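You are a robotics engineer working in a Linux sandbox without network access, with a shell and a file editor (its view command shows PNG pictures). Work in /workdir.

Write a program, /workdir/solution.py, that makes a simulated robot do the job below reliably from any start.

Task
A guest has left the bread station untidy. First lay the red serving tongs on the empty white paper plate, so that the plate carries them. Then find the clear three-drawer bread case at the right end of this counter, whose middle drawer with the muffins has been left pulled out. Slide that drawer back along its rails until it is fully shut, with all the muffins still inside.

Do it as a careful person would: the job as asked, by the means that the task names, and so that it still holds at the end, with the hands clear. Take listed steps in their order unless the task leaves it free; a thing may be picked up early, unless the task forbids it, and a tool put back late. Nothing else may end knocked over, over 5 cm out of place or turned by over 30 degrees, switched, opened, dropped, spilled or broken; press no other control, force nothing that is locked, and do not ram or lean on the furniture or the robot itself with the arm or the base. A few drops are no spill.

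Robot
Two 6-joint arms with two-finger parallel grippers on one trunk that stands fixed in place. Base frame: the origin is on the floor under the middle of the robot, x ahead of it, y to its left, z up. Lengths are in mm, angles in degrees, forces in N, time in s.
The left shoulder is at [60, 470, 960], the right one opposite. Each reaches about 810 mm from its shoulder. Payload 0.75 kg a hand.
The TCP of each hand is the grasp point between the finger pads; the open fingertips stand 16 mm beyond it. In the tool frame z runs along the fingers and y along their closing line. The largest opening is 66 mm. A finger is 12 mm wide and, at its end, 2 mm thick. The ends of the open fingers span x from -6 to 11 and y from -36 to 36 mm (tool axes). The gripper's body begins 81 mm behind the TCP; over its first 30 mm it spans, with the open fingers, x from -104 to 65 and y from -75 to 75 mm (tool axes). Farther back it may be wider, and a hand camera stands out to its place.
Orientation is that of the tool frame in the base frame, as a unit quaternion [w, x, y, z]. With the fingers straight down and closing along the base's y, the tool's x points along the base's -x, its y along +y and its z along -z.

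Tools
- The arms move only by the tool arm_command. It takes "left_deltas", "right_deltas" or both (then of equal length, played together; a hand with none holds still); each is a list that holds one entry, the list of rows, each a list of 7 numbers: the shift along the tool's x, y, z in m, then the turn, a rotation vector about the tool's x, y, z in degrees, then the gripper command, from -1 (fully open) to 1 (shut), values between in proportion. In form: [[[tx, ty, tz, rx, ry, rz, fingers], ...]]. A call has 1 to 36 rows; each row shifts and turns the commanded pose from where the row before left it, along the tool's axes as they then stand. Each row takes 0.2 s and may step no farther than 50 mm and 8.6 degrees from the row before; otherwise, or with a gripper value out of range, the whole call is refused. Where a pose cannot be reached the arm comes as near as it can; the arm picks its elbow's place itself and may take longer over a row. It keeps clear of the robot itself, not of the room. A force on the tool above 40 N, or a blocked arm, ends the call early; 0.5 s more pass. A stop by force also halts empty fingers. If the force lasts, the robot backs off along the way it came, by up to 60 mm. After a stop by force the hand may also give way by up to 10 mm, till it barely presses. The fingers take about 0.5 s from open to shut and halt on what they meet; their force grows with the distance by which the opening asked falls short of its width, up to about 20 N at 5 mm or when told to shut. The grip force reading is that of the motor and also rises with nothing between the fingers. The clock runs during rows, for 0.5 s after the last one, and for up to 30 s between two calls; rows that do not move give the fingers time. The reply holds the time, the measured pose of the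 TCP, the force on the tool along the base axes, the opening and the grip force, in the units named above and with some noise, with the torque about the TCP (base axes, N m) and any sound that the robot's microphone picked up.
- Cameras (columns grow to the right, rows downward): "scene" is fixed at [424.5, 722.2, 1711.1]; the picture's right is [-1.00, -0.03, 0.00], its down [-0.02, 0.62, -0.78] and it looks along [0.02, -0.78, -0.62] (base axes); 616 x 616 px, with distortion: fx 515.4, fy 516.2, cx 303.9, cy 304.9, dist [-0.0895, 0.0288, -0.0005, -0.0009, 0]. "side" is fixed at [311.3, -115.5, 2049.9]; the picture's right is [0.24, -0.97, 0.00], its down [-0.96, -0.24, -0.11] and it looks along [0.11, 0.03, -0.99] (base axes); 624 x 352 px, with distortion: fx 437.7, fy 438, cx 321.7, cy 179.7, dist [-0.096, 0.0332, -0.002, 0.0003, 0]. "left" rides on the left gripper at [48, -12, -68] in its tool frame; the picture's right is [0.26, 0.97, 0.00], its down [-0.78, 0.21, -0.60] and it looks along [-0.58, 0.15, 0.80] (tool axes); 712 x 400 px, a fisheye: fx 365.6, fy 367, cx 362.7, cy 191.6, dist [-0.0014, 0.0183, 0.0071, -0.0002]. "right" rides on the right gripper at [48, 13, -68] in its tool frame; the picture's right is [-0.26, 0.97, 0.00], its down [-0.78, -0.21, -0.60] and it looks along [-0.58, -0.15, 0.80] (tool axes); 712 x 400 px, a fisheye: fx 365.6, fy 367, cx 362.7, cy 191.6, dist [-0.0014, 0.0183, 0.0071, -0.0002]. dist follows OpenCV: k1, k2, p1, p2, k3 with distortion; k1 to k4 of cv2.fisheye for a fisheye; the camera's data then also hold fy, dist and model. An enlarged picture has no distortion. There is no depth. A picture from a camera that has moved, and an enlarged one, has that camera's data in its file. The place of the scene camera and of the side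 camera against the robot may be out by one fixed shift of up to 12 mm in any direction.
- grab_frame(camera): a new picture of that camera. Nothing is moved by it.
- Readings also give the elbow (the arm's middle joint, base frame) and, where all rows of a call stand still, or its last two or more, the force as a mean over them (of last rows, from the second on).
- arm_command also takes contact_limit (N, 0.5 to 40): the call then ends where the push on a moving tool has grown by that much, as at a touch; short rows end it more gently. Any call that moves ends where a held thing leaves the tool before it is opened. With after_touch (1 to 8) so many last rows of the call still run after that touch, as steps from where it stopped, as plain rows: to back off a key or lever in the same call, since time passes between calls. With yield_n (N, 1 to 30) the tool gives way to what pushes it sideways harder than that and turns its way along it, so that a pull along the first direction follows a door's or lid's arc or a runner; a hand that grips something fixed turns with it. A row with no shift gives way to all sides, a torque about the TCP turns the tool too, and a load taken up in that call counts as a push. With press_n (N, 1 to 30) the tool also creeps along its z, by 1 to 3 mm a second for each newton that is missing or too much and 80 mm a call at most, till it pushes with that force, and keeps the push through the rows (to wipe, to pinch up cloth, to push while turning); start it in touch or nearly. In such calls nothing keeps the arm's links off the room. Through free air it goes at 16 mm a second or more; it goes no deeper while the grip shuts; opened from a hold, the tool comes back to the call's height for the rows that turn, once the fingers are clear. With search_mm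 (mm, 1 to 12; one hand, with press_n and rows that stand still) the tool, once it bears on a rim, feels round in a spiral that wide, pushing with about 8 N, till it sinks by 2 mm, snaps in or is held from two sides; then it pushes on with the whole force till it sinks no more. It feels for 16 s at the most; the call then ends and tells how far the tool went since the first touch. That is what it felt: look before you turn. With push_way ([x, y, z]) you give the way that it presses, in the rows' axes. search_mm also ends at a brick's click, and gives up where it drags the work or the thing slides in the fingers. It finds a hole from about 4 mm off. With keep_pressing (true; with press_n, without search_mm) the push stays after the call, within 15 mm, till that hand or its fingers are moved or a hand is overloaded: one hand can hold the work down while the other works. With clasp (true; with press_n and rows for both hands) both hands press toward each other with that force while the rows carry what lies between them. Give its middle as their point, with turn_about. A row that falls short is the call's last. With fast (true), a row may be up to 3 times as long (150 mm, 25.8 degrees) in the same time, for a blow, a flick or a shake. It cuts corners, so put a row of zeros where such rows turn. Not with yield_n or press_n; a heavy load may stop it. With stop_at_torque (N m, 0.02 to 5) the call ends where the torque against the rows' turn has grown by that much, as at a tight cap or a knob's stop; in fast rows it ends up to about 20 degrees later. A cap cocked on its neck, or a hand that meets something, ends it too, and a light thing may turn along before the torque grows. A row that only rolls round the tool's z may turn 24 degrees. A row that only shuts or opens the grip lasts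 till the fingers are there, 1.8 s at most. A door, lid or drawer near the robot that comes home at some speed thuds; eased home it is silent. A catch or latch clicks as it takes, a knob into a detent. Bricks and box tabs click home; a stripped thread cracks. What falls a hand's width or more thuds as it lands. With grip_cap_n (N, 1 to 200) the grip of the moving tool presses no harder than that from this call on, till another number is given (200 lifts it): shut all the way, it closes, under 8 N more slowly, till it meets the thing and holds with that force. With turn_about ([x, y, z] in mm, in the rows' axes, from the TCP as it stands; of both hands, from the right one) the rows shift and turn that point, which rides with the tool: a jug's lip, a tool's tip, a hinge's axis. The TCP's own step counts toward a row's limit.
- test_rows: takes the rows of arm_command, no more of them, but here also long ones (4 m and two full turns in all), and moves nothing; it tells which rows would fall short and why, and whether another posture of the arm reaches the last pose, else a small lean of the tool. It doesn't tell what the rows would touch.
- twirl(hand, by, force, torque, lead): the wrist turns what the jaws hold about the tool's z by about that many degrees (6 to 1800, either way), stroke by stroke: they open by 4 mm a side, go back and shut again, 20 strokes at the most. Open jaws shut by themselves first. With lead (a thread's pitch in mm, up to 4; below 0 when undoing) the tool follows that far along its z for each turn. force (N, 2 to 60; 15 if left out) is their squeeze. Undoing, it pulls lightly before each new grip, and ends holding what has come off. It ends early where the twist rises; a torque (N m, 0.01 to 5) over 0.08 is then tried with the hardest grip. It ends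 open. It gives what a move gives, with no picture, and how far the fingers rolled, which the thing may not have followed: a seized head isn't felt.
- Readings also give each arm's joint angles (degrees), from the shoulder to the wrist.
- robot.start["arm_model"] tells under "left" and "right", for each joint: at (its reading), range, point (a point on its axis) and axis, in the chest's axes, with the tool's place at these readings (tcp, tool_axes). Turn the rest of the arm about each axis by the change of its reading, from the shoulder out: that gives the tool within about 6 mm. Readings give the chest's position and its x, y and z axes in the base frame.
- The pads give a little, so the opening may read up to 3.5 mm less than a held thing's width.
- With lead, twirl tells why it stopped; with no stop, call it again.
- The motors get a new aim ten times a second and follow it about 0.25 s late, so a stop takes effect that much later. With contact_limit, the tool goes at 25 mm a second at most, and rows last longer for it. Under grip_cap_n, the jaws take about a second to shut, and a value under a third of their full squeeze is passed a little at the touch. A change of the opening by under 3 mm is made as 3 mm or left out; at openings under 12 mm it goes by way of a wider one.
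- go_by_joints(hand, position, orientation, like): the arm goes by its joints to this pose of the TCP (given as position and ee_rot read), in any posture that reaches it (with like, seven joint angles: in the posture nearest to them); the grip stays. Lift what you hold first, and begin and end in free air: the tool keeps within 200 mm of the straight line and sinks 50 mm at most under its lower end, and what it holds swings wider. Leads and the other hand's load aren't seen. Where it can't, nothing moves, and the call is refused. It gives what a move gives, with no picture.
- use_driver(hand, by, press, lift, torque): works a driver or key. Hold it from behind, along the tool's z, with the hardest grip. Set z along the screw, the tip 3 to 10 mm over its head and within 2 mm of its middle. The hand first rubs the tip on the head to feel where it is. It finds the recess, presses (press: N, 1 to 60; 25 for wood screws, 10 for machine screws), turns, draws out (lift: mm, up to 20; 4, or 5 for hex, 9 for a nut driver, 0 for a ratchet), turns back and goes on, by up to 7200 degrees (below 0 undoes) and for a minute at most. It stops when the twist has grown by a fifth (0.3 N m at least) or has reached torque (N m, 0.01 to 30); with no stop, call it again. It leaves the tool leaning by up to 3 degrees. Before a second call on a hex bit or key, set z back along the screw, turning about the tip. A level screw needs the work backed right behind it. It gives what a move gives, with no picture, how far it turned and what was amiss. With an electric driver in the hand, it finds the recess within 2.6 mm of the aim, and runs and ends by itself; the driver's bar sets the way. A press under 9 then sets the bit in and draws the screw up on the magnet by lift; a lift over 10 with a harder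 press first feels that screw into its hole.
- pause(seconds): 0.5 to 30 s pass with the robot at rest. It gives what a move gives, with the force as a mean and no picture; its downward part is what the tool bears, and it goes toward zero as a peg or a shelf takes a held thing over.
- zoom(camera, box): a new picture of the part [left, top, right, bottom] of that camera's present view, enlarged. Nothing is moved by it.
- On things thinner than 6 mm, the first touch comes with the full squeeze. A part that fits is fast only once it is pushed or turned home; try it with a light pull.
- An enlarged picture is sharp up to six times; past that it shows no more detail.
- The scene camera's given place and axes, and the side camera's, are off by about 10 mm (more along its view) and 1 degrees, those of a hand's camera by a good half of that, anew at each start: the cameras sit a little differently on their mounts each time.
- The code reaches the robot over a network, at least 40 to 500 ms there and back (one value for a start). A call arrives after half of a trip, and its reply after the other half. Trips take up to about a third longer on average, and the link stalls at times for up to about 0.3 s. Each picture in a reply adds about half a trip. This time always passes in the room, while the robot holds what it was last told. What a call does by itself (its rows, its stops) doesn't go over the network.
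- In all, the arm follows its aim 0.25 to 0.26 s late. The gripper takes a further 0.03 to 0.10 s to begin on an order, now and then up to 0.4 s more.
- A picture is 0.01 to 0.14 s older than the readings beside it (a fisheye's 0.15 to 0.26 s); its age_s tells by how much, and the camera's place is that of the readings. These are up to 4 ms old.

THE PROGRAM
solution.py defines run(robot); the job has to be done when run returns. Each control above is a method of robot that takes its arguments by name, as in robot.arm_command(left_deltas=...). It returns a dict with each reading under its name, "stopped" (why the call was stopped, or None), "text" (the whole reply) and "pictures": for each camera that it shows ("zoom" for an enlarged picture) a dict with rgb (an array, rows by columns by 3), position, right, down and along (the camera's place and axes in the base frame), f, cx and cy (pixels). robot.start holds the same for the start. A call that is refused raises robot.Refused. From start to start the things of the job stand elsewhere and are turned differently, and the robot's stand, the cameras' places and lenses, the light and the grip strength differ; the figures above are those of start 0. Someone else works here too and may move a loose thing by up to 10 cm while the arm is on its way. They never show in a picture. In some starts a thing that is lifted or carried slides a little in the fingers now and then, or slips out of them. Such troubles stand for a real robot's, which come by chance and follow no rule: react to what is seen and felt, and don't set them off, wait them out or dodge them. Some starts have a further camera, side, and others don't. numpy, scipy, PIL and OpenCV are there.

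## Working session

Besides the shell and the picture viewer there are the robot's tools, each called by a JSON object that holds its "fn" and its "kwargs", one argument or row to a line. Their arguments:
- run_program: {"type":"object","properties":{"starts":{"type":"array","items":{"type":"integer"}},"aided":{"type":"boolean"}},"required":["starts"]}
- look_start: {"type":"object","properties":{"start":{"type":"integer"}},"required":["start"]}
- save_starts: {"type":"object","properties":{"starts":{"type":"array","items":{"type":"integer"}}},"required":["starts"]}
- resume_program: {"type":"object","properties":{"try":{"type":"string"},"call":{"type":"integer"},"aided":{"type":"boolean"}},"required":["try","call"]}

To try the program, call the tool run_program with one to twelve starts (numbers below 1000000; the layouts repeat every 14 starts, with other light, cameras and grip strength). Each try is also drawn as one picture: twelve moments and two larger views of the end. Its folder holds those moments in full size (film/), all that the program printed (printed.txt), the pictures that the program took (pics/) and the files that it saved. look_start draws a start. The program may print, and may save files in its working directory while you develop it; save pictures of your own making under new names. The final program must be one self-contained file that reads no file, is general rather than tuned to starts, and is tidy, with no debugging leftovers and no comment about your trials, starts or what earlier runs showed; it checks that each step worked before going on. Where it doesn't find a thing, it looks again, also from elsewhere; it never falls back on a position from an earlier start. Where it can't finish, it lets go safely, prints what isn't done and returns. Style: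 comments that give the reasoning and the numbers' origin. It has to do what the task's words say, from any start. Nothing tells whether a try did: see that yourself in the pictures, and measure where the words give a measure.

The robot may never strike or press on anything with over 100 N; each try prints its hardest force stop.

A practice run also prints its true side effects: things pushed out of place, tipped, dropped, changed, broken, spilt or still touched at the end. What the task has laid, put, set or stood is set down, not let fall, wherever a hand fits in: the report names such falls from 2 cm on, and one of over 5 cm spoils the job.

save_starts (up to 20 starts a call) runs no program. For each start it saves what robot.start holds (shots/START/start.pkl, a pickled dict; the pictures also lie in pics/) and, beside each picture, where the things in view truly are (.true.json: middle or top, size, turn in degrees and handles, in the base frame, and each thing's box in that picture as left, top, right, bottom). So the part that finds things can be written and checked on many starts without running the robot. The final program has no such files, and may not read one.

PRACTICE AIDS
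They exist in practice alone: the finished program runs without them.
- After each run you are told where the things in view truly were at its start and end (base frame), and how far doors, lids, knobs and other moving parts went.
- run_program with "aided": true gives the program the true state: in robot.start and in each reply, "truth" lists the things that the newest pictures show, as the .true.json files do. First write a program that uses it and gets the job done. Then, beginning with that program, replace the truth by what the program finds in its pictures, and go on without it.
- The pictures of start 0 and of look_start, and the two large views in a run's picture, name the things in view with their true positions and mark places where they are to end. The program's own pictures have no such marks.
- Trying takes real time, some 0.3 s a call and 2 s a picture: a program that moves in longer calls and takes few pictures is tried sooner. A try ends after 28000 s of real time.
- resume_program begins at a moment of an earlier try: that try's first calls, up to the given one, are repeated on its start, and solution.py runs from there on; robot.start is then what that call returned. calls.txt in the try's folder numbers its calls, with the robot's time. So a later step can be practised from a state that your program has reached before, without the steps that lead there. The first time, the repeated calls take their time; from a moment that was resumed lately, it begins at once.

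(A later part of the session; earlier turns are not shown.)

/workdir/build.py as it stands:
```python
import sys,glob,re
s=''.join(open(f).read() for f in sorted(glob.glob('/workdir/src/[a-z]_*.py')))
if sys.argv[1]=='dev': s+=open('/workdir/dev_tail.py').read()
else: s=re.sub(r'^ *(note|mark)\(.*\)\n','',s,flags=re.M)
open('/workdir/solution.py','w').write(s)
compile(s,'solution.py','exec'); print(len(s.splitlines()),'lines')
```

View /workdir/pics/m.png

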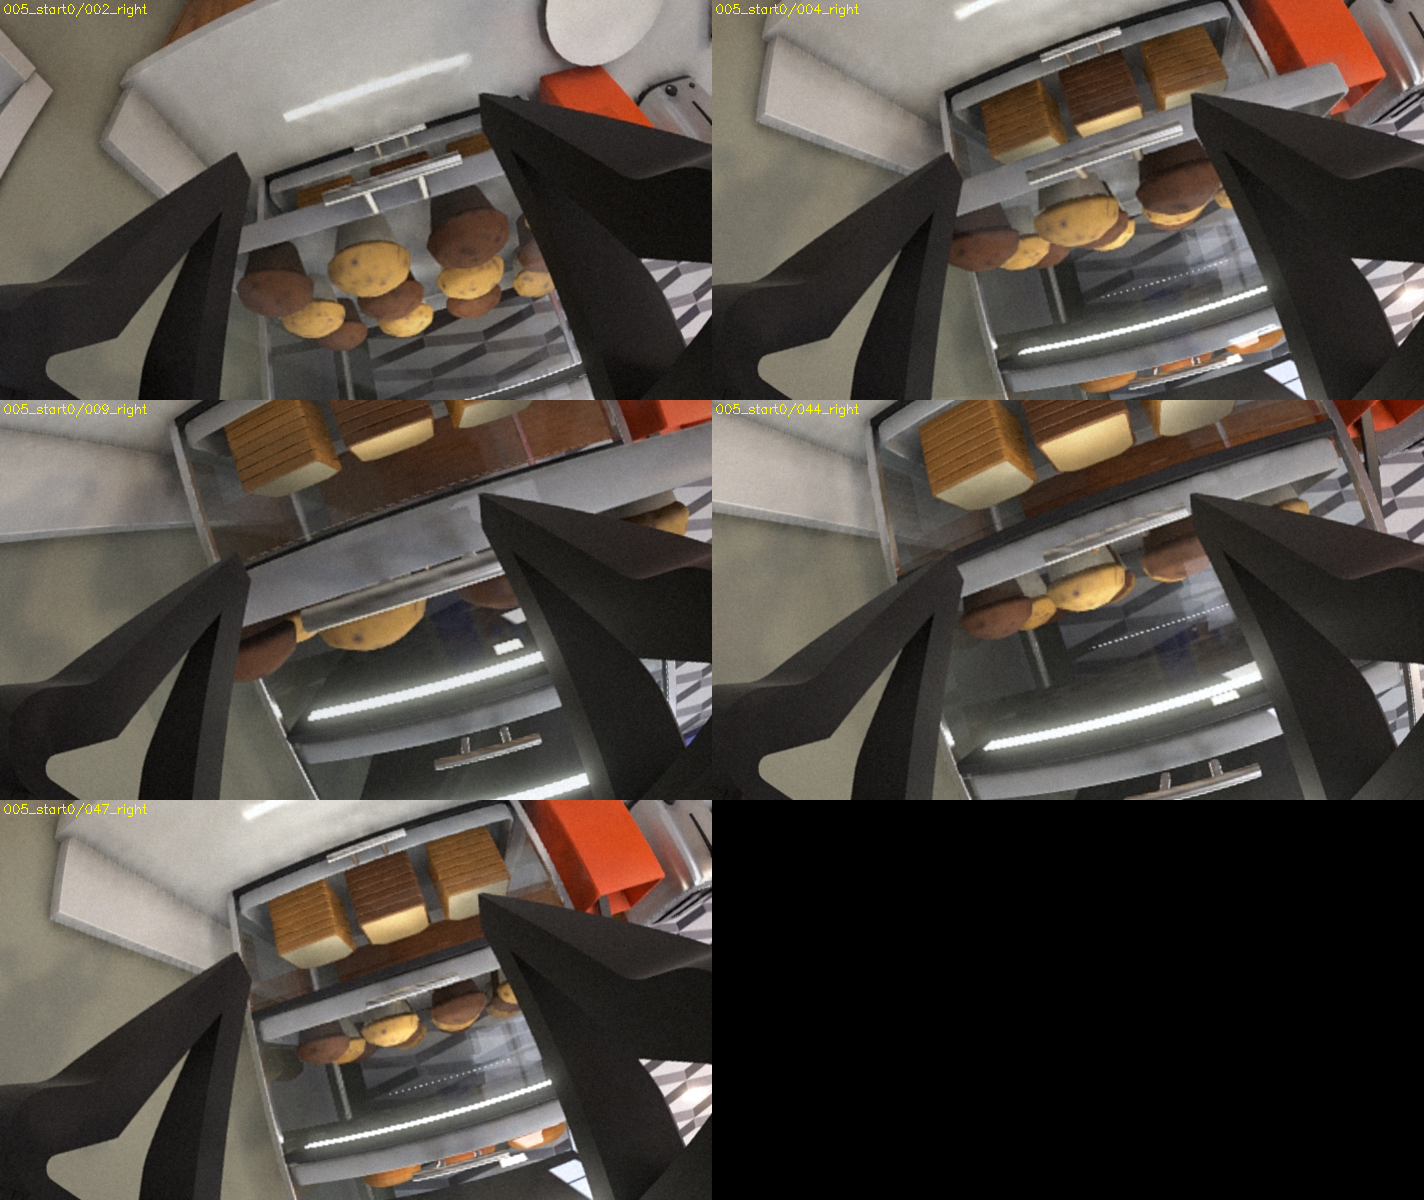

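```bash
cd /workdir && ls && wc -l src/*.py dev_tail.py build.py && cat src/a_head.py src/b_see.py
```

```text
base.py
build.py
dev_tail.py
dv.py
ex.py
lg.py
mont.py
pics
runs
shots
solution.py
src
start0
summ.py
t1.py
t10.py
t11.py
t12.py
t13.py
t2.py
t3.py
t4.py
t5.py
t6.py
t7.py
t8.py
t9.py
   66 src/a_head.py
  187 src/b_see.py
  133 src/c_tongs.py
   37 src/d_mount.py
   33 src/e_station.py
  227 src/f_plan.py
   93 src/g_arm.py
  224 src/h_job.py
   55 dev_tail.py
    6 build.py
 1061 total
"""Tidy the bread station: lay the tongs on the paper plate, then shut the muffin drawer.

Lengths are in mm, angles in degrees, forces in N; positions are in the base frame.

A fixed camera gives the lay of the counter, but is off by 2 to 4 cm as a whole. The hand camera,
calibrated on the fingertips in its own picture, guides the grasp. Where the tongs then are, by
the arm and by the fixed camera, ties the two together for the way to the plate.
"""
from dataclasses import dataclass

import cv2
import numpy as np
from scipy.ndimage import map_coordinates
from scipy.optimize import least_squares
from scipy.spatial.transform import Rotation

UP = np.array([0.0, 0.0, 1.0])

# Sizes of the station's things, measured in rectified pictures.
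COUNTER_Z = 865.0
PLATE_RADIUS = 108.0
PLATE_RIM_Z = COUNTER_Z + 17.0
HOLDER_HALF = 55.0                  # the orange holder behind the plate is square
HOLDER_TOP_Z = COUNTER_Z + 200.0
MUFFIN_Z = COUNTER_Z + 258.0        # where a muffin's cap is widest
MUFFIN_PITCH = (88.0, 92.0)         # between rows (along the rails) and between columns
MUFFIN_RADIUS = 38.0
PANE_AHEAD = 52.0                   # from the front row's middle to the drawer's clear front
HANDLE_Z = COUNTER_Z + 231.0
CASE_DEPTH = 248.0                  # from the counter's edge to the case's front

# The tongs' frame: x runs from the hinge towards the blades, z is up when they lie on their side.
# Its origin is the grip point, near their centre of weight, where they are 42 mm wide and so
# leave 12 mm on either side in the open hand.
HINGE_X = -110.0
TONGS_Z = COUNTER_Z + 15.0          # they rest on the 30 mm high hinge knobs and blades
TONGS_SPREAD = 7.0                  # each arm swings in by this angle when they are squeezed shut


class Trouble(Exception):
    """A step can't be finished; the message says what isn't done."""


class Setback(Trouble):
    """A step went wrong in a way that a fresh look and another try may mend."""


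def unit(angle):
    """The level unit vector(s) at this heading."""
    a = np.radians(angle)
    return np.stack([np.cos(a), np.sin(a), np.zeros_like(a)], axis=-1)


def heading_of(vector):
    return np.degrees(np.arctan2(vector[..., 1], vector[..., 0]))


def wrap(angle):
    return (angle + 180.0) % 360.0 - 180.0


def turned(angle):
    """The rotation matrix for a turn about the vertical."""
    return Rotation.from_euler("z", angle, degrees=True).as_matrix()


# ---------------------------------------------------------------------------------------------
# Pictures

# Things are searched for in plan views: pictures redrawn as seen from straight above, with
# 2 mm cells, over all of the counter that either arm can reach. Rows run along x, columns along y.
CELL = 2.0
PLAN_X = np.arange(200.0, 900.0, CELL)
PLAN_Y = np.arange(-900.0, 800.0, CELL)


def smooth(image, sigma):
    return cv2.GaussianBlur(np.asarray(image, np.float32), (0, 0), sigma)


def ramp(value, low, high):
    """0 at low, 1 at high, even in between."""
    return np.clip((value - low) / (high - low), 0.0, 1.0).astype(np.float32)


class View:
    """One picture with its camera, freed of its colour cast."""

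    def __init__(self, picture):
        self.origin = np.array(picture["position"], float)
        self.axes = np.array([picture[k] for k in ("right", "down", "along")], float)
        self.focal = np.array([picture["f"], picture.get("fy", picture["f"])], float)
        self.centre = np.array([picture["cx"], picture["cy"]], float)
        self.dist = np.array(picture.get("dist", np.zeros(5)), float)
        self.fisheye = picture.get("model") == "fisheye"

        # The bright, nearly colourless pixels are the counter and the plate: make them grey.
        rgb = smooth(picture["rgb"], 0.6) + 1.0
        sample = rgb[::3, ::3].reshape(-1, 3)
        level = sample.mean(axis=1)
        pale = np.ptp(sample, axis=1) < 0.3 * level
        pale &= level >= np.percentile(level[pale] if pale.any() else level, 60)
        grey = sample[pale] if pale.any() else np.full((1, 3), 150.0)
        self.rgb = rgb * np.median(grey.mean(axis=1, keepdims=True) / grey, axis=0).astype(np.float32)
        self.size = np.array(rgb.shape[1::-1])
        self.light = self.rgb.mean(axis=2) / np.float32(np.median(grey))    # 1 on the counter

        r, g, b = cv2.split(self.rgb)
        self.strength = (r - b) / (r + b + 12.0)    # 0 for grey; 12 keeps dark grain out of it
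        # The hue stays the same where a thin part blends with grey. It is about 0.03 for the
        # tongs, 0.24 for the holder, 0.35 for the dark muffins and 0.6 for the light ones.
        self.hue = (g - b) / np.maximum(r - b, 4.0)

    def red(self):
        return ramp(self.strength, 0.12, 0.36) * ramp(self.hue, 0.19, 0.12) * ramp(self.hue, -0.3, -0.15)

    def robot(self):
        """The robot is dark and colourless. What it covers counts as unseen, not as absent."""
        return ramp(self.light, 0.55, 0.42) * ramp(self.strength, 0.25, 0.15)

    def pixels(self, points):
        """Column and row of each point; far outside the picture for one behind the camera."""
        c = (np.asarray(points, float) - self.origin) @ self.axes.T
        off = np.maximum(np.hypot(c[..., 0], c[..., 1]), 1e-9)
        angle = np.arctan2(off, c[..., 2])
        k = self.dist
        if self.fisheye:
            a2 = np.minimum(angle, 1.5) ** 2
            radius = angle * (1 + a2 * (k[0] + a2 * (k[1] + a2 * (k[2] + a2 * k[3]))))
        else:
            # The tangential terms come to a fraction of a pixel and are left out.
            radius = np.tan(np.minimum(angle, 1.4))
            r2 = np.minimum(radius, 1.5) ** 2
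            radius = radius * (1 + r2 * (k[0] + r2 * (k[1] + r2 * k[4])))
        return c[..., :2] * (radius / off)[..., None] * self.focal + self.centre

    def plan(self, z, *images):
        """Plan views of these images on the level z, and which cells the picture covers."""
        x, y = np.meshgrid(PLAN_X, PLAN_Y, indexing="ij")
        uv = self.pixels(np.stack([x, y, np.full_like(x, z)], axis=-1)).astype(np.float32)
        inside = ((uv >= 1) & (uv <= self.size - 2)).all(axis=-1)
        return [cv2.remap(np.asarray(i, np.float32), uv, None, cv2.INTER_LINEAR) * inside
                for i in images] + [inside]


def stencil(half):
    """The x and y offsets of the cells of a square kernel that reaches this far."""
    steps = np.arange(-int(half / CELL), int(half / CELL) + 1) * CELL
    return np.meshgrid(steps, steps, indexing="ij")


def correlate(image, kernel):
    return cv2.filter2D(image, -1, kernel.astype(np.float32), borderType=cv2.BORDER_CONSTANT)


def peak(score, z):
    """The best score of a plan view and its place."""
    i, j = np.unravel_index(np.argmax(score), score.shape)
    return float(score[i, j]), np.array([PLAN_X[i], PLAN_Y[j], z])


def slopes(view, z):
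    """Plan views of the direction in which the picture brightens, 1 long at any clear edge."""
    light, inside = view.plan(z, view.light)
    level = smooth(np.log(light + 0.1), 0.9)
    gx, gy = np.gradient(level)
    # 1.2 % a cell is a little over the grain; the picture's own border is no edge.
    scale = cv2.erode(inside.astype(np.uint8), np.ones((9, 9), np.uint8)) / np.sqrt(gx ** 2 + gy ** 2 + 0.012 ** 2)
    return (gx * scale).astype(np.float32), (gy * scale).astype(np.float32)


def find_plate(view, near=None):
    """(score, centre): a circle of the plate's size that is brighter inside than out.

    Near a known place, within the 10 cm by which it may have been moved, a third of its rim will do.
    """
    gx, gy = slopes(view, PLATE_RIM_Z)
    covered, inside = view.plan(PLATE_RIM_Z, np.maximum(view.robot(), view.red()))
    free = (1.0 - cv2.dilate(covered, np.ones((7, 7), np.uint8))) * inside
    allowed, least = 1.0, 0.85
    if near is not None:
        allowed, least = np.hypot(PLAN_X[:, None] - near[0], PLAN_Y - near[1]) < 130.0, 0.35
    x, y = stencil(PLATE_RADIUS + 15)
    radius = np.maximum(np.hypot(x, y), 1.0)
    found = []
    for scale in (0.97, 0.985, 1.0, 1.015, 1.03):   # the camera's distance is uncertain by 2 %
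        ring = np.exp(-0.5 * ((radius - scale * PLATE_RADIUS) / 1.5) ** 2)
        ring /= ring.sum()
        score = -correlate(gx * free, ring * x / radius) - correlate(gy * free, ring * y / radius)
        found.append(peak(allowed * score / np.maximum(correlate(free, ring), least), PLATE_RIM_Z))
    return max(found, key=lambda f: f[0])


def find_edge(view, plate):
    """(score, point, heading) of the counter's front edge; the heading points into the counter.

    It is the long straight line, 4 to 26 cm before the plate's middle, behind which it is brighter.
    """
    gx, gy = slopes(view, COUNTER_Z)
    depth, along = np.meshgrid(np.arange(-260.0, -40.0, CELL), np.arange(-450.0, 500.0, 5.0), indexing="ij")
    found = []
    for heading in np.arange(-20.0, 20.1, 0.25):
        inward, left = unit(heading), unit(heading + 90)
        p = plate + depth[..., None] * inward + along[..., None] * left
        rows, columns = (p[..., 0] - PLAN_X[0]) / CELL, (p[..., 1] - PLAN_Y[0]) / CELL
        step = cv2.remap(np.float32(gx * inward[0] + gy * inward[1]), np.float32(columns), np.float32(rows),
                         cv2.INTER_LINEAR)
        score = (np.maximum(step, 0) ** 3).mean(axis=1)
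        found.append((float(score.max()), plate + depth[np.argmax(score), 0] * inward, float(heading)))
    return max(found, key=lambda f: f[0])


def find_holder(view, plate, heading):
    """(score, foot's centre) of the orange holder: the upright box that best fills the orange."""
    orange = ramp(view.strength, 0.4, 0.55) * ramp(view.hue, 0.33, 0.29) * ramp(view.hue, 0.05, 0.12)
    orange, _ = view.plan(COUNTER_Z, orange)
    # Seen on the counter's level, the box reaches from its foot to the shadow of its top.
    square = np.array([[a, b, 0.0] for a in (-1, 1) for b in (-1, 1)]) @ turned(heading).T * HOLDER_HALF
    grow = (view.origin[2] - COUNTER_Z) / (view.origin[2] - HOLDER_TOP_Z)
    lean = (plate + 170 * unit(heading) - view.origin) * (grow - 1)
    outline = np.vstack([square, square * grow + lean])[:, :2]
    half = int(np.abs(outline).max() / CELL) + 12
    shape = np.zeros((2 * half + 1, 2 * half + 1), np.uint8)
    cv2.fillConvexPoly(shape, cv2.convexHull(np.int32(outline[:, ::-1] / CELL + half + 0.5)), 1)
    kernel = 2.0 * shape - cv2.dilate(shape, np.ones((17, 17), np.uint8))
    return peak(correlate(orange, kernel / shape.sum()), COUNTER_Z)


def find_muffins(view, heading):
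    """(score, middle of the front row, heading of the rails): rows of four, light and dark in turn."""
    baked = ramp(view.strength, 0.13, 0.22) * ramp(view.hue, 0.24, 0.3)
    light, dark, _ = view.plan(MUFFIN_Z, baked * ramp(view.hue, 0.48, 0.56) * ramp(view.light, 0.45, 0.6),
                               baked * ramp(view.hue, 0.5, 0.44) * ramp(view.light, 0.8, 0.65))
    x, y = stencil(280)
    found = []
    for angle in heading + np.arange(-4.0, 4.1, 2.0):
        inward, left = unit(angle), unit(angle + 90)
        u, v = x * inward[0] + y * inward[1], x * left[0] + y * left[1]
        fields = np.zeros((2,) + x.shape)
        # The case hides the third row from most sides, so it counts for little.
        for row, weight in enumerate((1.0, 0.8, 0.2)):
            for column in range(4):
                cap = np.hypot(u - row * MUFFIN_PITCH[0], v - (column - 1.5) * MUFFIN_PITCH[1]) < MUFFIN_RADIUS
                fields[(row + column) % 2] += weight * cap
        fields /= fields[0].sum()
        for a, b in ((light, dark), (dark, light)):
            # Both kinds must be in their places: bagels or wood alone give no score.
            score = np.minimum(correlate(a - b, fields[0]) - correlate(a, fields[1]) * 0.3,
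                               correlate(b - a, fields[1]) - correlate(b, fields[0]) * 0.3)
            found.append(peak(score, MUFFIN_Z) + (float(angle),))
    return max(found, key=lambda f: f[0])
```

```bash
cd /workdir && cat src/c_tongs.py src/d_mount.py src/e_station.py
```

```text
# ---------------------------------------------------------------------------------------------
# The tongs in a picture

# Sections through an arm's red parts: distance from the hinge, distance from the middle line,
# half thickness and half height. Bare steel lies between the sleeve and the blade.
SLEEVE = [(19, 7.5, 2.6, 8.5), (55, 11.7, 2.6, 8.3), (91, 16.0, 2.6, 8.0), (127, 20.2, 2.6, 7.8), (163, 24.5, 2.6, 7.5)]
BLADE = [(208, 30.0, 2.0, 4.5), (226, 32.2, 2.5, 11.0), (242, 33.8, 2.5, 14.0), (256, 33.8, 2.0, 10.5), (263, 33.5, 1.0, 3.0)]


def tongs_parts(closing=0.0):
    """The red of the tongs as convex pieces of 16 points each, their arms swung in by closing."""
    ring = unit(np.arange(8) * 45.0 + 22.5)
    parts = []
    for side in (1, -1):
        swing = turned(-side * closing)
        for sections in (SLEEVE, BLADE):
            loops = [np.array([s, side * y, 0]) + ring[:, [2, 0, 1]] * [0, thick, high] / ring[0, 0]
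                     for s, y, thick, high in sections]
            parts += [np.vstack(pair) @ swing.T for pair in zip(loops, loops[1:])]
        parts.append(np.vstack([8.3 * ring + [0, 0, side * z] for z in (10.5, 14.5)]))     # hinge knob
    parts.append(np.vstack([7.5 * ring + [-13, 0, z] for z in (-1.5, 1.5)]))               # hanging ring
    return np.array(parts) + [HINGE_X, 0, 0]


@dataclass
class Tongs:
    """Where the tongs were seen, and how well."""
    place: np.ndarray
    axes: np.ndarray
    match: float = 0.0      # overlap of the red that is seen with the red that is expected
    seen: float = 0.0       # share of their length that is in view and uncovered

    @property
    def heading(self):
        return float(heading_of(self.axes[:, 0]))

    @property
    def sure(self):
        """Other red things, such as the holder's utensils, match by 0.7 at most."""
        return self.match > 0.8 and self.seen > 0.25


def tongs_guesses(view, count, z, closing):
    """The likeliest places of level tongs at this height, from a search over all headings."""
    red, _ = view.plan(z, smooth(view.red(), 1.0))
    red = np.minimum(smooth(red, 1.5) * 2.5, 1.0)   # thin from above, broad from aside: count both alike
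    parts = tongs_parts(closing)
    half = int(175 / CELL)
    found = []
    for heading in np.arange(-180.0, 180.0, 4.0):
        shape = np.zeros((2 * half + 1, 2 * half + 1), np.uint8)
        for part in parts @ turned(heading).T:
            cv2.fillConvexPoly(shape, cv2.convexHull(np.int32(part[:, 1::-1] / CELL + half + 0.5)), 1)
        # Red must lie on the arms and not 12 to 24 mm beside them, as it does in a broad patch.
        away = cv2.distanceTransform(1 - shape, cv2.DIST_L2, 3) * CELL
        beside = (away > 12) & (away < 24)
        found.append(peak(correlate(red, shape / shape.sum() - beside / beside.sum()), z) + (heading,))
    guesses = []
    for _, place, heading in sorted(found, key=lambda f: -f[0]):
        if all(abs(wrap(heading - g.heading)) > 25 or np.linalg.norm(place - g.place) > 40 for g in guesses):
            guesses.append(Tongs(place, turned(heading)))
    return guesses[:count]


def fit_tongs(view, guess, slack, closing=0.0, blurs=(8.0, 4.0, 1.5)):
    """Move the model from a guess till its outline covers the red in the picture.

    slack is how far the guess may be off: (sideways, in height, in tilt, in heading). Both outlines
    are blurred, first much and then little (in mm), which draws the model in from afar.
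    """
    parts = tongs_parts(closing)
    red, free = view.red(), 1.0 - view.robot()
    reach = view.focal[0] / np.linalg.norm(guess.place - view.origin)   # pixels a millimetre
    spread = np.array([slack[0], slack[0], slack[1], slack[2], slack[2], slack[3]], float)

    def pose(x):
        return guess.place + x[:3], Rotation.from_rotvec(x[3:], degrees=True).as_matrix() @ guess.axes

    def outline(x, corner, shape, shrink):
        place, axes = pose(x)
        # Drawn twice as fine and then averaged, so that it follows steps of under a pixel.
        canvas = np.zeros((2 * shape[0], 2 * shape[1]), np.uint8)
        uv = (view.pixels(parts @ axes.T + place) - corner + 0.5) * 2 / shrink - 0.5
        for part in np.int32(np.clip(uv, -4000, 4000) * 16):
            cv2.fillConvexPoly(canvas, cv2.convexHull(part), 255, cv2.LINE_8, 4)
        return cv2.resize(canvas, shape[::-1], interpolation=cv2.INTER_AREA).astype(np.float32) / 255

    x = np.zeros(6)
    for blur in blurs:
        sigma = max(blur * reach, 1.0)
        shrink = max(1, int(sigma / 2))
        place, axes = pose(x)
        uv = view.pixels(parts @ axes.T + place).reshape(-1, 2)
        low = np.clip(uv.min(axis=0) - 3 * sigma - 4, 0, view.size).astype(int)
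        cells = (np.clip(uv.max(axis=0) + 3 * sigma + 4, 0, view.size).astype(int) - low) // shrink
        if cells.min() < 4:
            return Tongs(*pose(x))
        window = np.s_[low[1]:low[1] + cells[1] * shrink, low[0]:low[0] + cells[0] * shrink]
        want, known = (cv2.resize(i[window], tuple(cells), interpolation=cv2.INTER_AREA) for i in (red, free))
        # Being off by about the blur costs as much as 30 times the slack would.
        weight = 30.0 / np.sqrt((smooth(want * known, sigma / shrink) ** 2).sum() + 1e-3)

        def misfit(x):
            error = smooth((outline(x, low, want.shape, shrink) - want) * known, sigma / shrink)
            return np.concatenate([error[::2, ::2].ravel() * 2 * weight, x / spread])

        def gradient(x):
            steps = np.diag([0.5, 0.5, 0.5, 1.0, 1.0, 0.3]) * blur
            return np.array([(misfit(x + s) - misfit(x - s)) / (2 * s.sum()) for s in steps]).T

        x = least_squares(misfit, x, gradient, x_scale=blur, max_nfev=10, ftol=3e-3).x

    drawn = outline(x, low, want.shape, shrink)
    near = cv2.dilate(drawn, np.ones((3, 3), np.uint8), iterations=int(12 * reach / shrink) + 1)
    drawn, want = (smooth(i * known, sigma / shrink) for i in (drawn, want * near))
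    match = (drawn * want).sum() / np.sqrt((drawn ** 2).sum() * (want ** 2).sum() + 1e-6)
    place, axes = pose(x)
    uv = view.pixels(parts.mean(axis=1) @ axes.T + place).astype(np.float32)
    seen = cv2.remap(np.maximum(free, red), uv[None], None, cv2.INTER_LINEAR).mean()
    return Tongs(place, axes, float(match), float(seen))


def find_tongs(view, slack, expected=None, closing=0.0):
    """The tongs, or None: sought where they are expected, and failing that in the whole picture."""
    if expected is not None:
        tongs = fit_tongs(view, expected, slack, closing)
        if tongs.sure and tongs.match > 0.9:
            return tongs
    guesses = tongs_guesses(view, 3, TONGS_Z if expected is None else expected.place[2], closing)
    fits = [fit_tongs(view, guess, slack, closing) for guess in guesses] + ([] if expected is None else [tongs])
    return max((fit for fit in fits if fit.sure), key=lambda fit: fit.match + 0.1 * fit.seen, default=None)


# ---------------------------------------------------------------------------------------------
# The hand camera's true place

# The outline of an open finger's end as the hand camera sees it, in the tool frame: a point on its
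# outer edge, the tip's two corners, a point on its inner edge. The other finger mirrors it in y.
FINGER_OUTLINE = np.array([[12.6, 40.7, -2.0], [8.7, 33.4, 16.0], [-1.0, 33.0, 16.0], [-4.4, 33.0, -3.0]])


def mount_error(view, position, axes):
    """(score, shift in the tool frame) of the hand camera against its given place.

    It is off by 5 to 10 mm, most of the room the tongs have between the fingers. The shift that
    lays the open fingers' outline on the edges in the picture takes that out.
    """
    points, tangents = [], []
    for side in (1, -1):
        corners = FINGER_OUTLINE * [1, side, 1]
        for a, b in zip(corners, corners[1:]):
            points += list(np.linspace(a, b, 9)[1:-1])
            tangents += [side * (b - a) / np.linalg.norm(b - a)] * 7
    points, tangents = position + np.array(points) @ axes.T, np.array(tangents) @ axes.T
    along = view.pixels(points + tangents) - view.pixels(points)
    along /= np.linalg.norm(along, axis=1, keepdims=True)

    shift = np.zeros(3)
    for step, count, blur in ((1.25, 13, 2.5), (0.3, 5, 1.0)):
        gy, gx = np.gradient(smooth(np.log(view.light + 0.1), blur))
        scale = 1.0 / np.sqrt(gx ** 2 + gy ** 2 + (0.15 / blur) ** 2)   # any clear edge counts alike
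        steps = np.arange(-count, count + 1) * step
        shifts = shift + np.stack(np.meshgrid(steps, steps, steps), axis=-1).reshape(-1, 3)
        column, row = np.clip(view.pixels(points - (shifts @ axes.T)[:, None]), 0, view.size - 1).transpose(2, 0, 1)
        across = [map_coordinates(g * scale, [row, column], order=1) for g in (gx, gy)]
        score = (across[1] * along[:, 0] - across[0] * along[:, 1]).mean(axis=1)
        shift = shifts[np.argmax(score)]
    return float(score.max()), shift


# ---------------------------------------------------------------------------------------------
# The station as a whole

@dataclass
class Station:
    """What one picture showed, as its camera places it. Adding shift gives the arms' places."""
    camera: str
    edge: np.ndarray        # a point on the counter's front edge
    heading: float          # into the counter, and so along the drawer's rails
    plate: np.ndarray
    holder: np.ndarray
    muffins: np.ndarray     # the middle of their front row
    shift: np.ndarray

    def local(self, points):
        """Points of the arms' frame as depth behind the edge, way along it to the left, and height."""
        return (points - self.shift - self.edge * [1, 1, 0]) @ turned(self.heading)

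    def placed(self, local):
        return local @ turned(self.heading).T + self.edge * [1, 1, 0] + self.shift

    def obstacles(self):
        """Boxes, as their low and high corners in the counter's frame."""
        holder, (depth, middle, _) = self.local(self.holder + self.shift), self.local(self.muffins + self.shift)
        pane, half = depth - PANE_AHEAD - 6.0, HOLDER_HALF + 3.0
        return [np.array(box) for box in (
            [(285, -3000, 0), (900, 3000, COUNTER_Z + 195)],                                    # the toasters
            [(holder[0] - half, holder[1] - half, 0), (900, holder[1] + half, COUNTER_Z + 310)],  # with its utensils
            [(CASE_DEPTH, middle - 220, 0), (900, middle + 220, 2000)],                         # the case
            [(pane, middle - 205, HANDLE_Z - 45), (900, middle + 205, HANDLE_Z + 150)],         # the drawer
            [(pane - 40, middle - 60, HANDLE_Z - 12), (900, middle + 60, HANDLE_Z + 12)])]      # its handle
```

```bash
cd /workdir && cat src/f_plan.py src/g_arm.py
```

```text
# ---------------------------------------------------------------------------------------------
# Planning
#
# A pose is (x, y, z, heading, tilt, lean): the fingers point forward along the heading by the tilt
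# from straight down, and close across it; planned poses have no lean, so they close level.
# Headings aren't wrapped along a way, so that the wrist turns through the side on which it can.

SHOULDERS = {"left": np.array([60.0, 470.0, 960.0]), "right": np.array([60.0, -470.0, 960.0])}
UPPER_ARM, FOREARM, WRIST_TO_TCP = 306.0, 300.0, 200.0      # from the arm model's joint points
FINGERS_DOWN = np.array([-1.0, 1.0, -1.0])                  # the tool's axes at no heading or tilt
STRIDE = np.array([1.0, 1.0, 1.0, 3.0, 3.0, 3.0])           # along a way, a degree counts as 3 mm
WRIST_REACH = 596.0         # the elbow is then still bent by 20 degrees

# Balls (x, y, z, radius) in the tool frame that cover the hand above its fingertips: the fingers,
# the body, the camera, the bracket opposite it and the wrist.
HAND_BALLS = np.array([(0, 34, 0, 14), (0, -34, 0, 14), (0, 40, -45, 26), (0, -40, -45, 26),
                       (0, 45, -100, 38), (0, -45, -100, 38), (40, 0, -88, 30), (-82, 0, -118, 42),
                       (0, 0, -155, 45), (0, 0, -200, 45)], float)

TILTS = (0.0, 10.0, 20.0, 26.0, 32.0, 37.0)     # from 45 on, the camera would touch the tongs
GRIP_ABOVE = 5.0            # TCP over the tongs' axis: the fingertips end 3 mm above the counter
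LOOK_HEIGHTS = (115.0, 70.0, 38.0)      # from 38 mm over the grip, the fingertips clear the tongs
CARRY_HEIGHT = 45.0         # 28 mm over the plate's rim, and a fall from there stays under 5 cm
ON_PLATE_Z = TONGS_Z + 14.0


def tool_axes(poses):
    """The tool's x, y and z axes, as the columns of a matrix for each pose."""
    turns = Rotation.from_euler("ZYX", poses[..., 3:].reshape(-1, 3) * [1, -1, 1], degrees=True)
    return turns.as_matrix().reshape(poses.shape[:-1] + (3, 3)) * FINGERS_DOWN


def pose_at(place, heading, tilt):
    poses = np.zeros(np.broadcast_shapes(np.shape(place)[:-1], np.shape(heading)) + (6,))
    poses[..., :3], poses[..., 3], poses[..., 4] = place, heading, tilt
    return poses


def raised(poses, height, back=0.0):
    """The poses lifted by height and drawn back against their heading."""
    poses = np.array(poses, float)
    poses[..., :3] += height * UP - back * unit(poses[..., 3])
    return poses


def above(grip, height):
    """A pose on the way down to a grip; the higher ones stand back, so the camera sees the grip."""
    slope = np.tan(np.radians(grip[..., 4:5] + 15.0))
    return raised(grip, height, max(height - LOOK_HEIGHTS[-1], 0.0) * slope)


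def bearing(side, place):
    return heading_of(np.asarray(place)[..., :3] - SHOULDERS[side])


def tucked(side, angle):
    """The start pose, swung round the shoulder: high, and short of everything on the counter."""
    return pose_at(SHOULDERS[side] + 240.0 * unit(angle) + 197.0 * UP, angle, 0.0)


def facing(side, place, heading):
    """The heading, give or take whole turns, that lies nearest to the arm's bearing."""
    return bearing(side, place) + wrap(heading - bearing(side, place))


def between(a, b, step):
    """Evenly spaced poses after a, up to b."""
    count = int(np.ceil(max(np.linalg.norm((b - a) * STRIDE) / step, 1)))
    return np.linspace(a, b, count + 1)[1:]


def room(side, poses, station, laden=False):
    """The least margin at each pose: to things, to the end of the reach and to the wrist's limits.

    Margins are scaled so that 20 is comfortable for each kind, and 0 is the limit.
    """
    axes = tool_axes(poses)
    place, y, z = poses[..., :3], axes[..., 1], axes[..., 2]
    wrist = place - WRIST_TO_TCP * z
    span = wrist - SHOULDERS[side]
    length = np.linalg.norm(span, axis=-1, keepdims=True)
    normal = unit(heading_of(span) + 90)
    along = (UPPER_ARM ** 2 - FOREARM ** 2 + length ** 2) / (2 * length)
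    rise = np.sqrt(np.maximum(UPPER_ARM ** 2 - along ** 2, 0))
    elbow = SHOULDERS[side] + (along * span + rise * np.cross(span, normal)) / length
    forearm = (wrist - elbow) / np.linalg.norm(wrist - elbow, axis=-1, keepdims=True)
    pivot = np.cross(forearm, z)
    pivot /= np.linalg.norm(pivot, axis=-1, keepdims=True) + 1e-9

    def angle(a, b):
        return np.degrees(np.arccos(np.clip((a * b).sum(axis=-1), -1, 1)))

    # The wrist bends to 126 degrees and is awkward when nearly straight; its two rolls end at 175.
    bend = angle(forearm, z)
    margins = [WRIST_REACH - length[..., 0], 3 * (bend - 12), 2 * (120 - bend), 110 - angle(pivot, normal),
               160 - angle(pivot, y), 150 - np.abs(poses[..., 3] - heading_of(span))]

    balls = [place[..., None, :] + HAND_BALLS[:, :3] @ axes.swapaxes(-1, -2),
             wrist[..., None, :] - np.array([[80.0], [160.0], [240.0]]) * forearm[..., None, :]]
    radii = [HAND_BALLS[:, 3], [40.0] * 3]
    if laden:
        # Shut tongs, 155 mm either way so that it doesn't matter which end is ahead.
        balls.append(place[..., None, :] + np.linspace(-140, 140, 9)[:, None] * unit(poses[..., None, 3]))
        radii.append([15.0] * 9)
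        # Their weight stays well over the counter, should they slip out.
        margins.append(station.local(place)[..., 0] - 40.0)
    points, radii = station.local(np.concatenate(balls, axis=-2)), np.concatenate(radii)
    for low, high in station.obstacles():
        gap = np.linalg.norm(np.maximum(np.maximum(low - points, points - high), 0), axis=-1) - radii
        margins.append(0.6 * (gap.min(axis=-1) - 5.0))
    return np.min(margins, axis=0)


def worry(margin):
    """What a margin costs: 1 at the limit, next to nothing from 30 on."""
    return np.exp(-np.maximum(margin, -100.0) / 10.0)


def grip_room(side, grips, station, laden=False):
    """The room at these grips and all the way to them from the tucked pose."""
    way = [above(grips, height) for height in (0.0,) + LOOK_HEIGHTS]
    start = tucked(side, bearing(side, way[-1]))
    way += [way[-1] + share * (start - way[-1]) for share in (0.2, 0.4, 0.7)]
    margin = room(side, np.stack(way), station).min(axis=0)
    if laden:
        margin = np.minimum(margin, room(side, grips, station, True))
    return margin


def best_way(side, start, end, station):
    """(room, via) of the best way for the held tongs: straight or bent, turning early or late."""
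    vias = []
    for share in (0.0, 0.35, 0.7):
        on_line = start + share * (end - start)
        for depth in (station.local(on_line[:3])[0], 75.0, 120.0):
            place = on_line[:3] + (depth - station.local(on_line[:3])[0]) * unit(station.heading)
            vias += [pose_at(place, start[3] + turn * (end[3] - start[3]), start[4]) for turn in (share, 0.0, 1.0)]
    ways = np.concatenate([np.linspace(start, vias, 9), np.linspace(vias, end, 9)])
    margins = room(side, ways, station, True)
    # Where the tongs were found close to something, that counts only once they could be clear of it.
    gone = np.linalg.norm((ways - start) * STRIDE, axis=-1)
    margins = (margins + max(10.0 - margins[0, 0], 0.0) * ramp(gone, 100.0, 0.0)).min(axis=0)
    detour = np.linalg.norm(np.diff(ways[..., :4], axis=0), axis=-1).sum(axis=0)
    best = np.argmin(worry(margins) + 0.001 * detour)
    return margins[best], vias[best]


@dataclass
class Leg:
    """One arm takes the tongs, carries them and lays them down."""
    cost: float
    margin: float
    side: str
    grip: np.ndarray
    end: np.ndarray
    onto_plate: bool


def best_leg(station, tongs, grips, places, headings, onward=None):
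    """The best leg from the tongs to one of these places and headings of the TCP.

    grips lists the (side, heading, tilt) to try. onward is, for places on the counter, the room
    that each one leaves for a further leg to the plate.
    """
    rest = np.full(len(headings), 100.0) if onward is None else onward
    legs = []
    for side, heading, tilt in grips:
        grip = pose_at(tongs.place + GRIP_ABOVE * UP, facing(side, tongs.place, heading), tilt)
        ends = pose_at(places, facing(side, places, headings), tilt)
        at_grip, at_ends = grip_room(side, grip, station), grip_room(side, ends, station, True)
        # Among equals, take the shortest turn and way, and a middling tilt.
        costs = (worry(at_grip) + worry(at_ends) + worry(rest) + 0.0007 * (tilt - 20.0) ** 2
                 + np.abs(ends - grip)[:, [0, 1, 3]] @ [0.0005, 0.0005, 0.002])
        legs += [Leg(costs[i], min(at_grip, at_ends[i], rest[i]), side, grip, ends[i], onward is None)
                 for i in np.argsort(costs)[:6]]

    # The way between can only add to the cost, so it is worked out for the cheapest legs alone.
    best = None
    for leg in sorted(legs, key=lambda leg: leg.cost):
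        if best and leg.cost >= best.cost:
            break
        margin, _ = best_way(leg.side, raised(leg.grip, CARRY_HEIGHT), carried(leg.end), station)
        leg.cost, leg.margin = leg.cost + worry(margin), min(leg.margin, margin)
        if not best or leg.cost < best.cost:
            best = leg
    return best


def carried(pose):
    """The pose at the height at which the tongs are carried."""
    return raised(pose, TONGS_Z + GRIP_ABOVE + CARRY_HEIGHT - pose[2])


def over_plate(station):
    """The places and headings of the TCP that lay the tongs' weight on the plate's middle."""
    headings = np.arange(-180.0, 180.0, 10.0)
    return np.tile([*(station.plate + station.shift)[:2], ON_PLATE_Z + GRIP_ABOVE], (len(headings), 1)), headings


def plan_leg(station, tongs, grips=None):
    """The next leg: onto the plate, or, where no arm reaches both, to a free spot for another grip."""
    grips = grips or [(side, tongs.heading + flip, tilt) for side in SHOULDERS for flip in (0, 180) for tilt in TILTS]
    places, headings = over_plate(station)
    direct = best_leg(station, tongs, grips, places, headings)
    if direct.margin >= 3.0:
        return direct

    depth, along, turn = (a.ravel() for a in np.meshgrid(
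        (75.0, 115.0, 155.0), np.arange(140.0, 420.0, 35.0), np.arange(-180.0, 180.0, 15.0)))
    plate = station.local(places[0])
    spots = station.placed(np.stack([depth, plate[1] + along, np.full_like(depth, TONGS_Z + GRIP_ABOVE)], axis=-1))
    # Open, the tongs are up to 75 mm wide; they are to lie 25 mm clear of the plate.
    axis = spots + np.linspace(-120, 120, 7)[:, None, None] * unit(turn)
    free = np.linalg.norm((axis - places[0])[..., :2], axis=-1).min(axis=0) > PLATE_RADIUS + 60
    spots, turn = spots[free], turn[free]
    onward = np.full(len(turn), -100.0)
    for side in SHOULDERS:
        for tilt in TILTS:
            at_plate = grip_room(side, pose_at(places, facing(side, places, headings), tilt), station, True).max()
            for flip in (0, 180):
                at_spots = grip_room(side, pose_at(spots, facing(side, spots, turn + flip), tilt), station)
                # The tongs come to lie a centimetre or two off the spot.
                onward = np.maximum(onward, np.minimum(at_plate, at_spots - 15.0))
    relay = best_leg(station, tongs, grips, spots, turn, onward)
    return relay if relay.margin > direct.margin + 5.0 else direct


# ---------------------------------------------------------------------------------------------
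# Moving

class Arm:
    """One arm. Its soft joints stick up to 25 mm short of a command, so fine moves go by the readings."""

    def __init__(self, robot, side):
        self.robot, self.side = robot, side
        self.fingers = -1.0
        self.aim = np.zeros(6)
        self.read(robot.start)
        self.aim = self.pose.copy()     # the commanded pose
        self.mount = (0.5, np.zeros(3))     # the best score of mount_error so far, and its shift

    def read(self, reply):
        w, x, y, z = reply[self.side + "_ee_rot"]
        self.axes = Rotation.from_quat([x, y, z, w]).as_matrix()
        angles = Rotation.from_matrix(self.axes * FINGERS_DOWN).as_euler("ZYX", degrees=True) * [1, -1, 1]
        self.pose = np.concatenate([reply[self.side + "_position"], self.aim[3:] + wrap(angles - self.aim[3:])])
        self.force = np.array(reply[self.side + "_ft_force"], float)
        self.width = reply[self.side + "_gripper_width"]
        self.heard = " ".join(line for line in reply["text"].splitlines() if line.startswith("heard"))

    def send(self, aims):
        """Command these poses, one a row. A stop leaves the command where the tool then is."""
        # A last row at rest lets the arm settle: a hand camera's picture is a quarter second old.
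        aims = np.vstack([self.aim, aims, aims[-1]])
        axes = tool_axes(aims)
        shifts = np.einsum("nij,ni->nj", axes[:-1], np.diff(aims[:, :3], axis=0)) / 1000.0
        turns = Rotation.from_matrix(axes[:-1].swapaxes(1, 2) @ axes[1:]).as_rotvec(degrees=True)
        rows = np.column_stack([shifts, turns, np.full(len(shifts), self.fingers)]).tolist()
        for first in range(0, len(rows), 36):
            reply = self.robot.arm_command(**{self.side + "_deltas": [rows[first:first + 36]]})
            self.aim = aims[min(first + 36, len(rows))].copy()
            self.read(reply)
            if reply["stopped"]:
                self.aim = self.pose.copy()
                raise Setback(f"the {self.side} arm was {reply['stopped']}")

    def travel(self, *poses, step=24.0):
        """Go through free air, where being a centimetre off doesn't matter."""
        corners = (self.aim,) + poses
        self.send(np.vstack([between(a, b, step) for a, b in zip(corners, corners[1:])]))

    def reach(self, pose, within=np.inf, tries=4, step=12.0):
        """Move the command by what is missing to the pose, till the tool is that near."""
        for _ in range(tries):
            # Friction and sag explain 30 mm and 6 degrees at most; more would press on something.
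            lead = np.clip(self.aim - self.pose, [-15, -15, -12, -5, -6, -5], [15, 15, 30, 5, 6, 5])
            self.travel(pose + lead, step=step)
            if np.linalg.norm((self.pose - pose)[:3]) <= within:
                break

    def sink(self, lowest, expected):
        """Go down till something bears the hand, or to the lowest height; True if something does.

        The arm gives by 1 mm a newton, so a touch shows as the tool falling behind its command.
        So does friction while a joint turns about, hence more is asked far above the expected touch.
        """
        free_lag, lag, borne = 7.0, 0.0, False
        for _ in range(30):
            height = self.pose[2]
            if borne or height < lowest + 2.0:
                break
            self.travel(raised(self.aim, -4.0))
            lag = self.pose[2] - self.aim[2]
            if height - self.pose[2] > 2.5:
                free_lag = lag
            else:
                borne = lag > (free_lag + 4.5 if self.pose[2] < expected + 10.0 else 15.0)
        if lag > free_lag + 2.0:
            self.travel(raised(self.aim, lag - free_lag))       # stop pressing
        return borne

    def set_fingers(self, *commands):
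        """Give the fingers these commands in turn, with time for each, the tool at rest."""
        for self.fingers in commands:
            self.send([self.aim] * 3)

    def swing(self, angle):
        """From one tucked pose to another, round the shoulder."""
        start = self.aim[3]
        self.travel(*tucked(self.side, np.linspace(start, angle, int(abs(angle - start) / 20.0) + 2)))

    def view(self):
        """A picture of the hand camera, its place set right by the fingers if they are open."""
        view = View(self.robot.grab_frame(camera=self.side)["pictures"][self.side])
        if self.width > 64.0 and self.pose[2] > TONGS_Z + 90.0:     # nothing lies between them
            self.mount = max(self.mount, mount_error(view, self.pose[:3], self.axes), key=lambda m: m[0])
        view.origin += self.axes @ self.mount[1]
        return view
```

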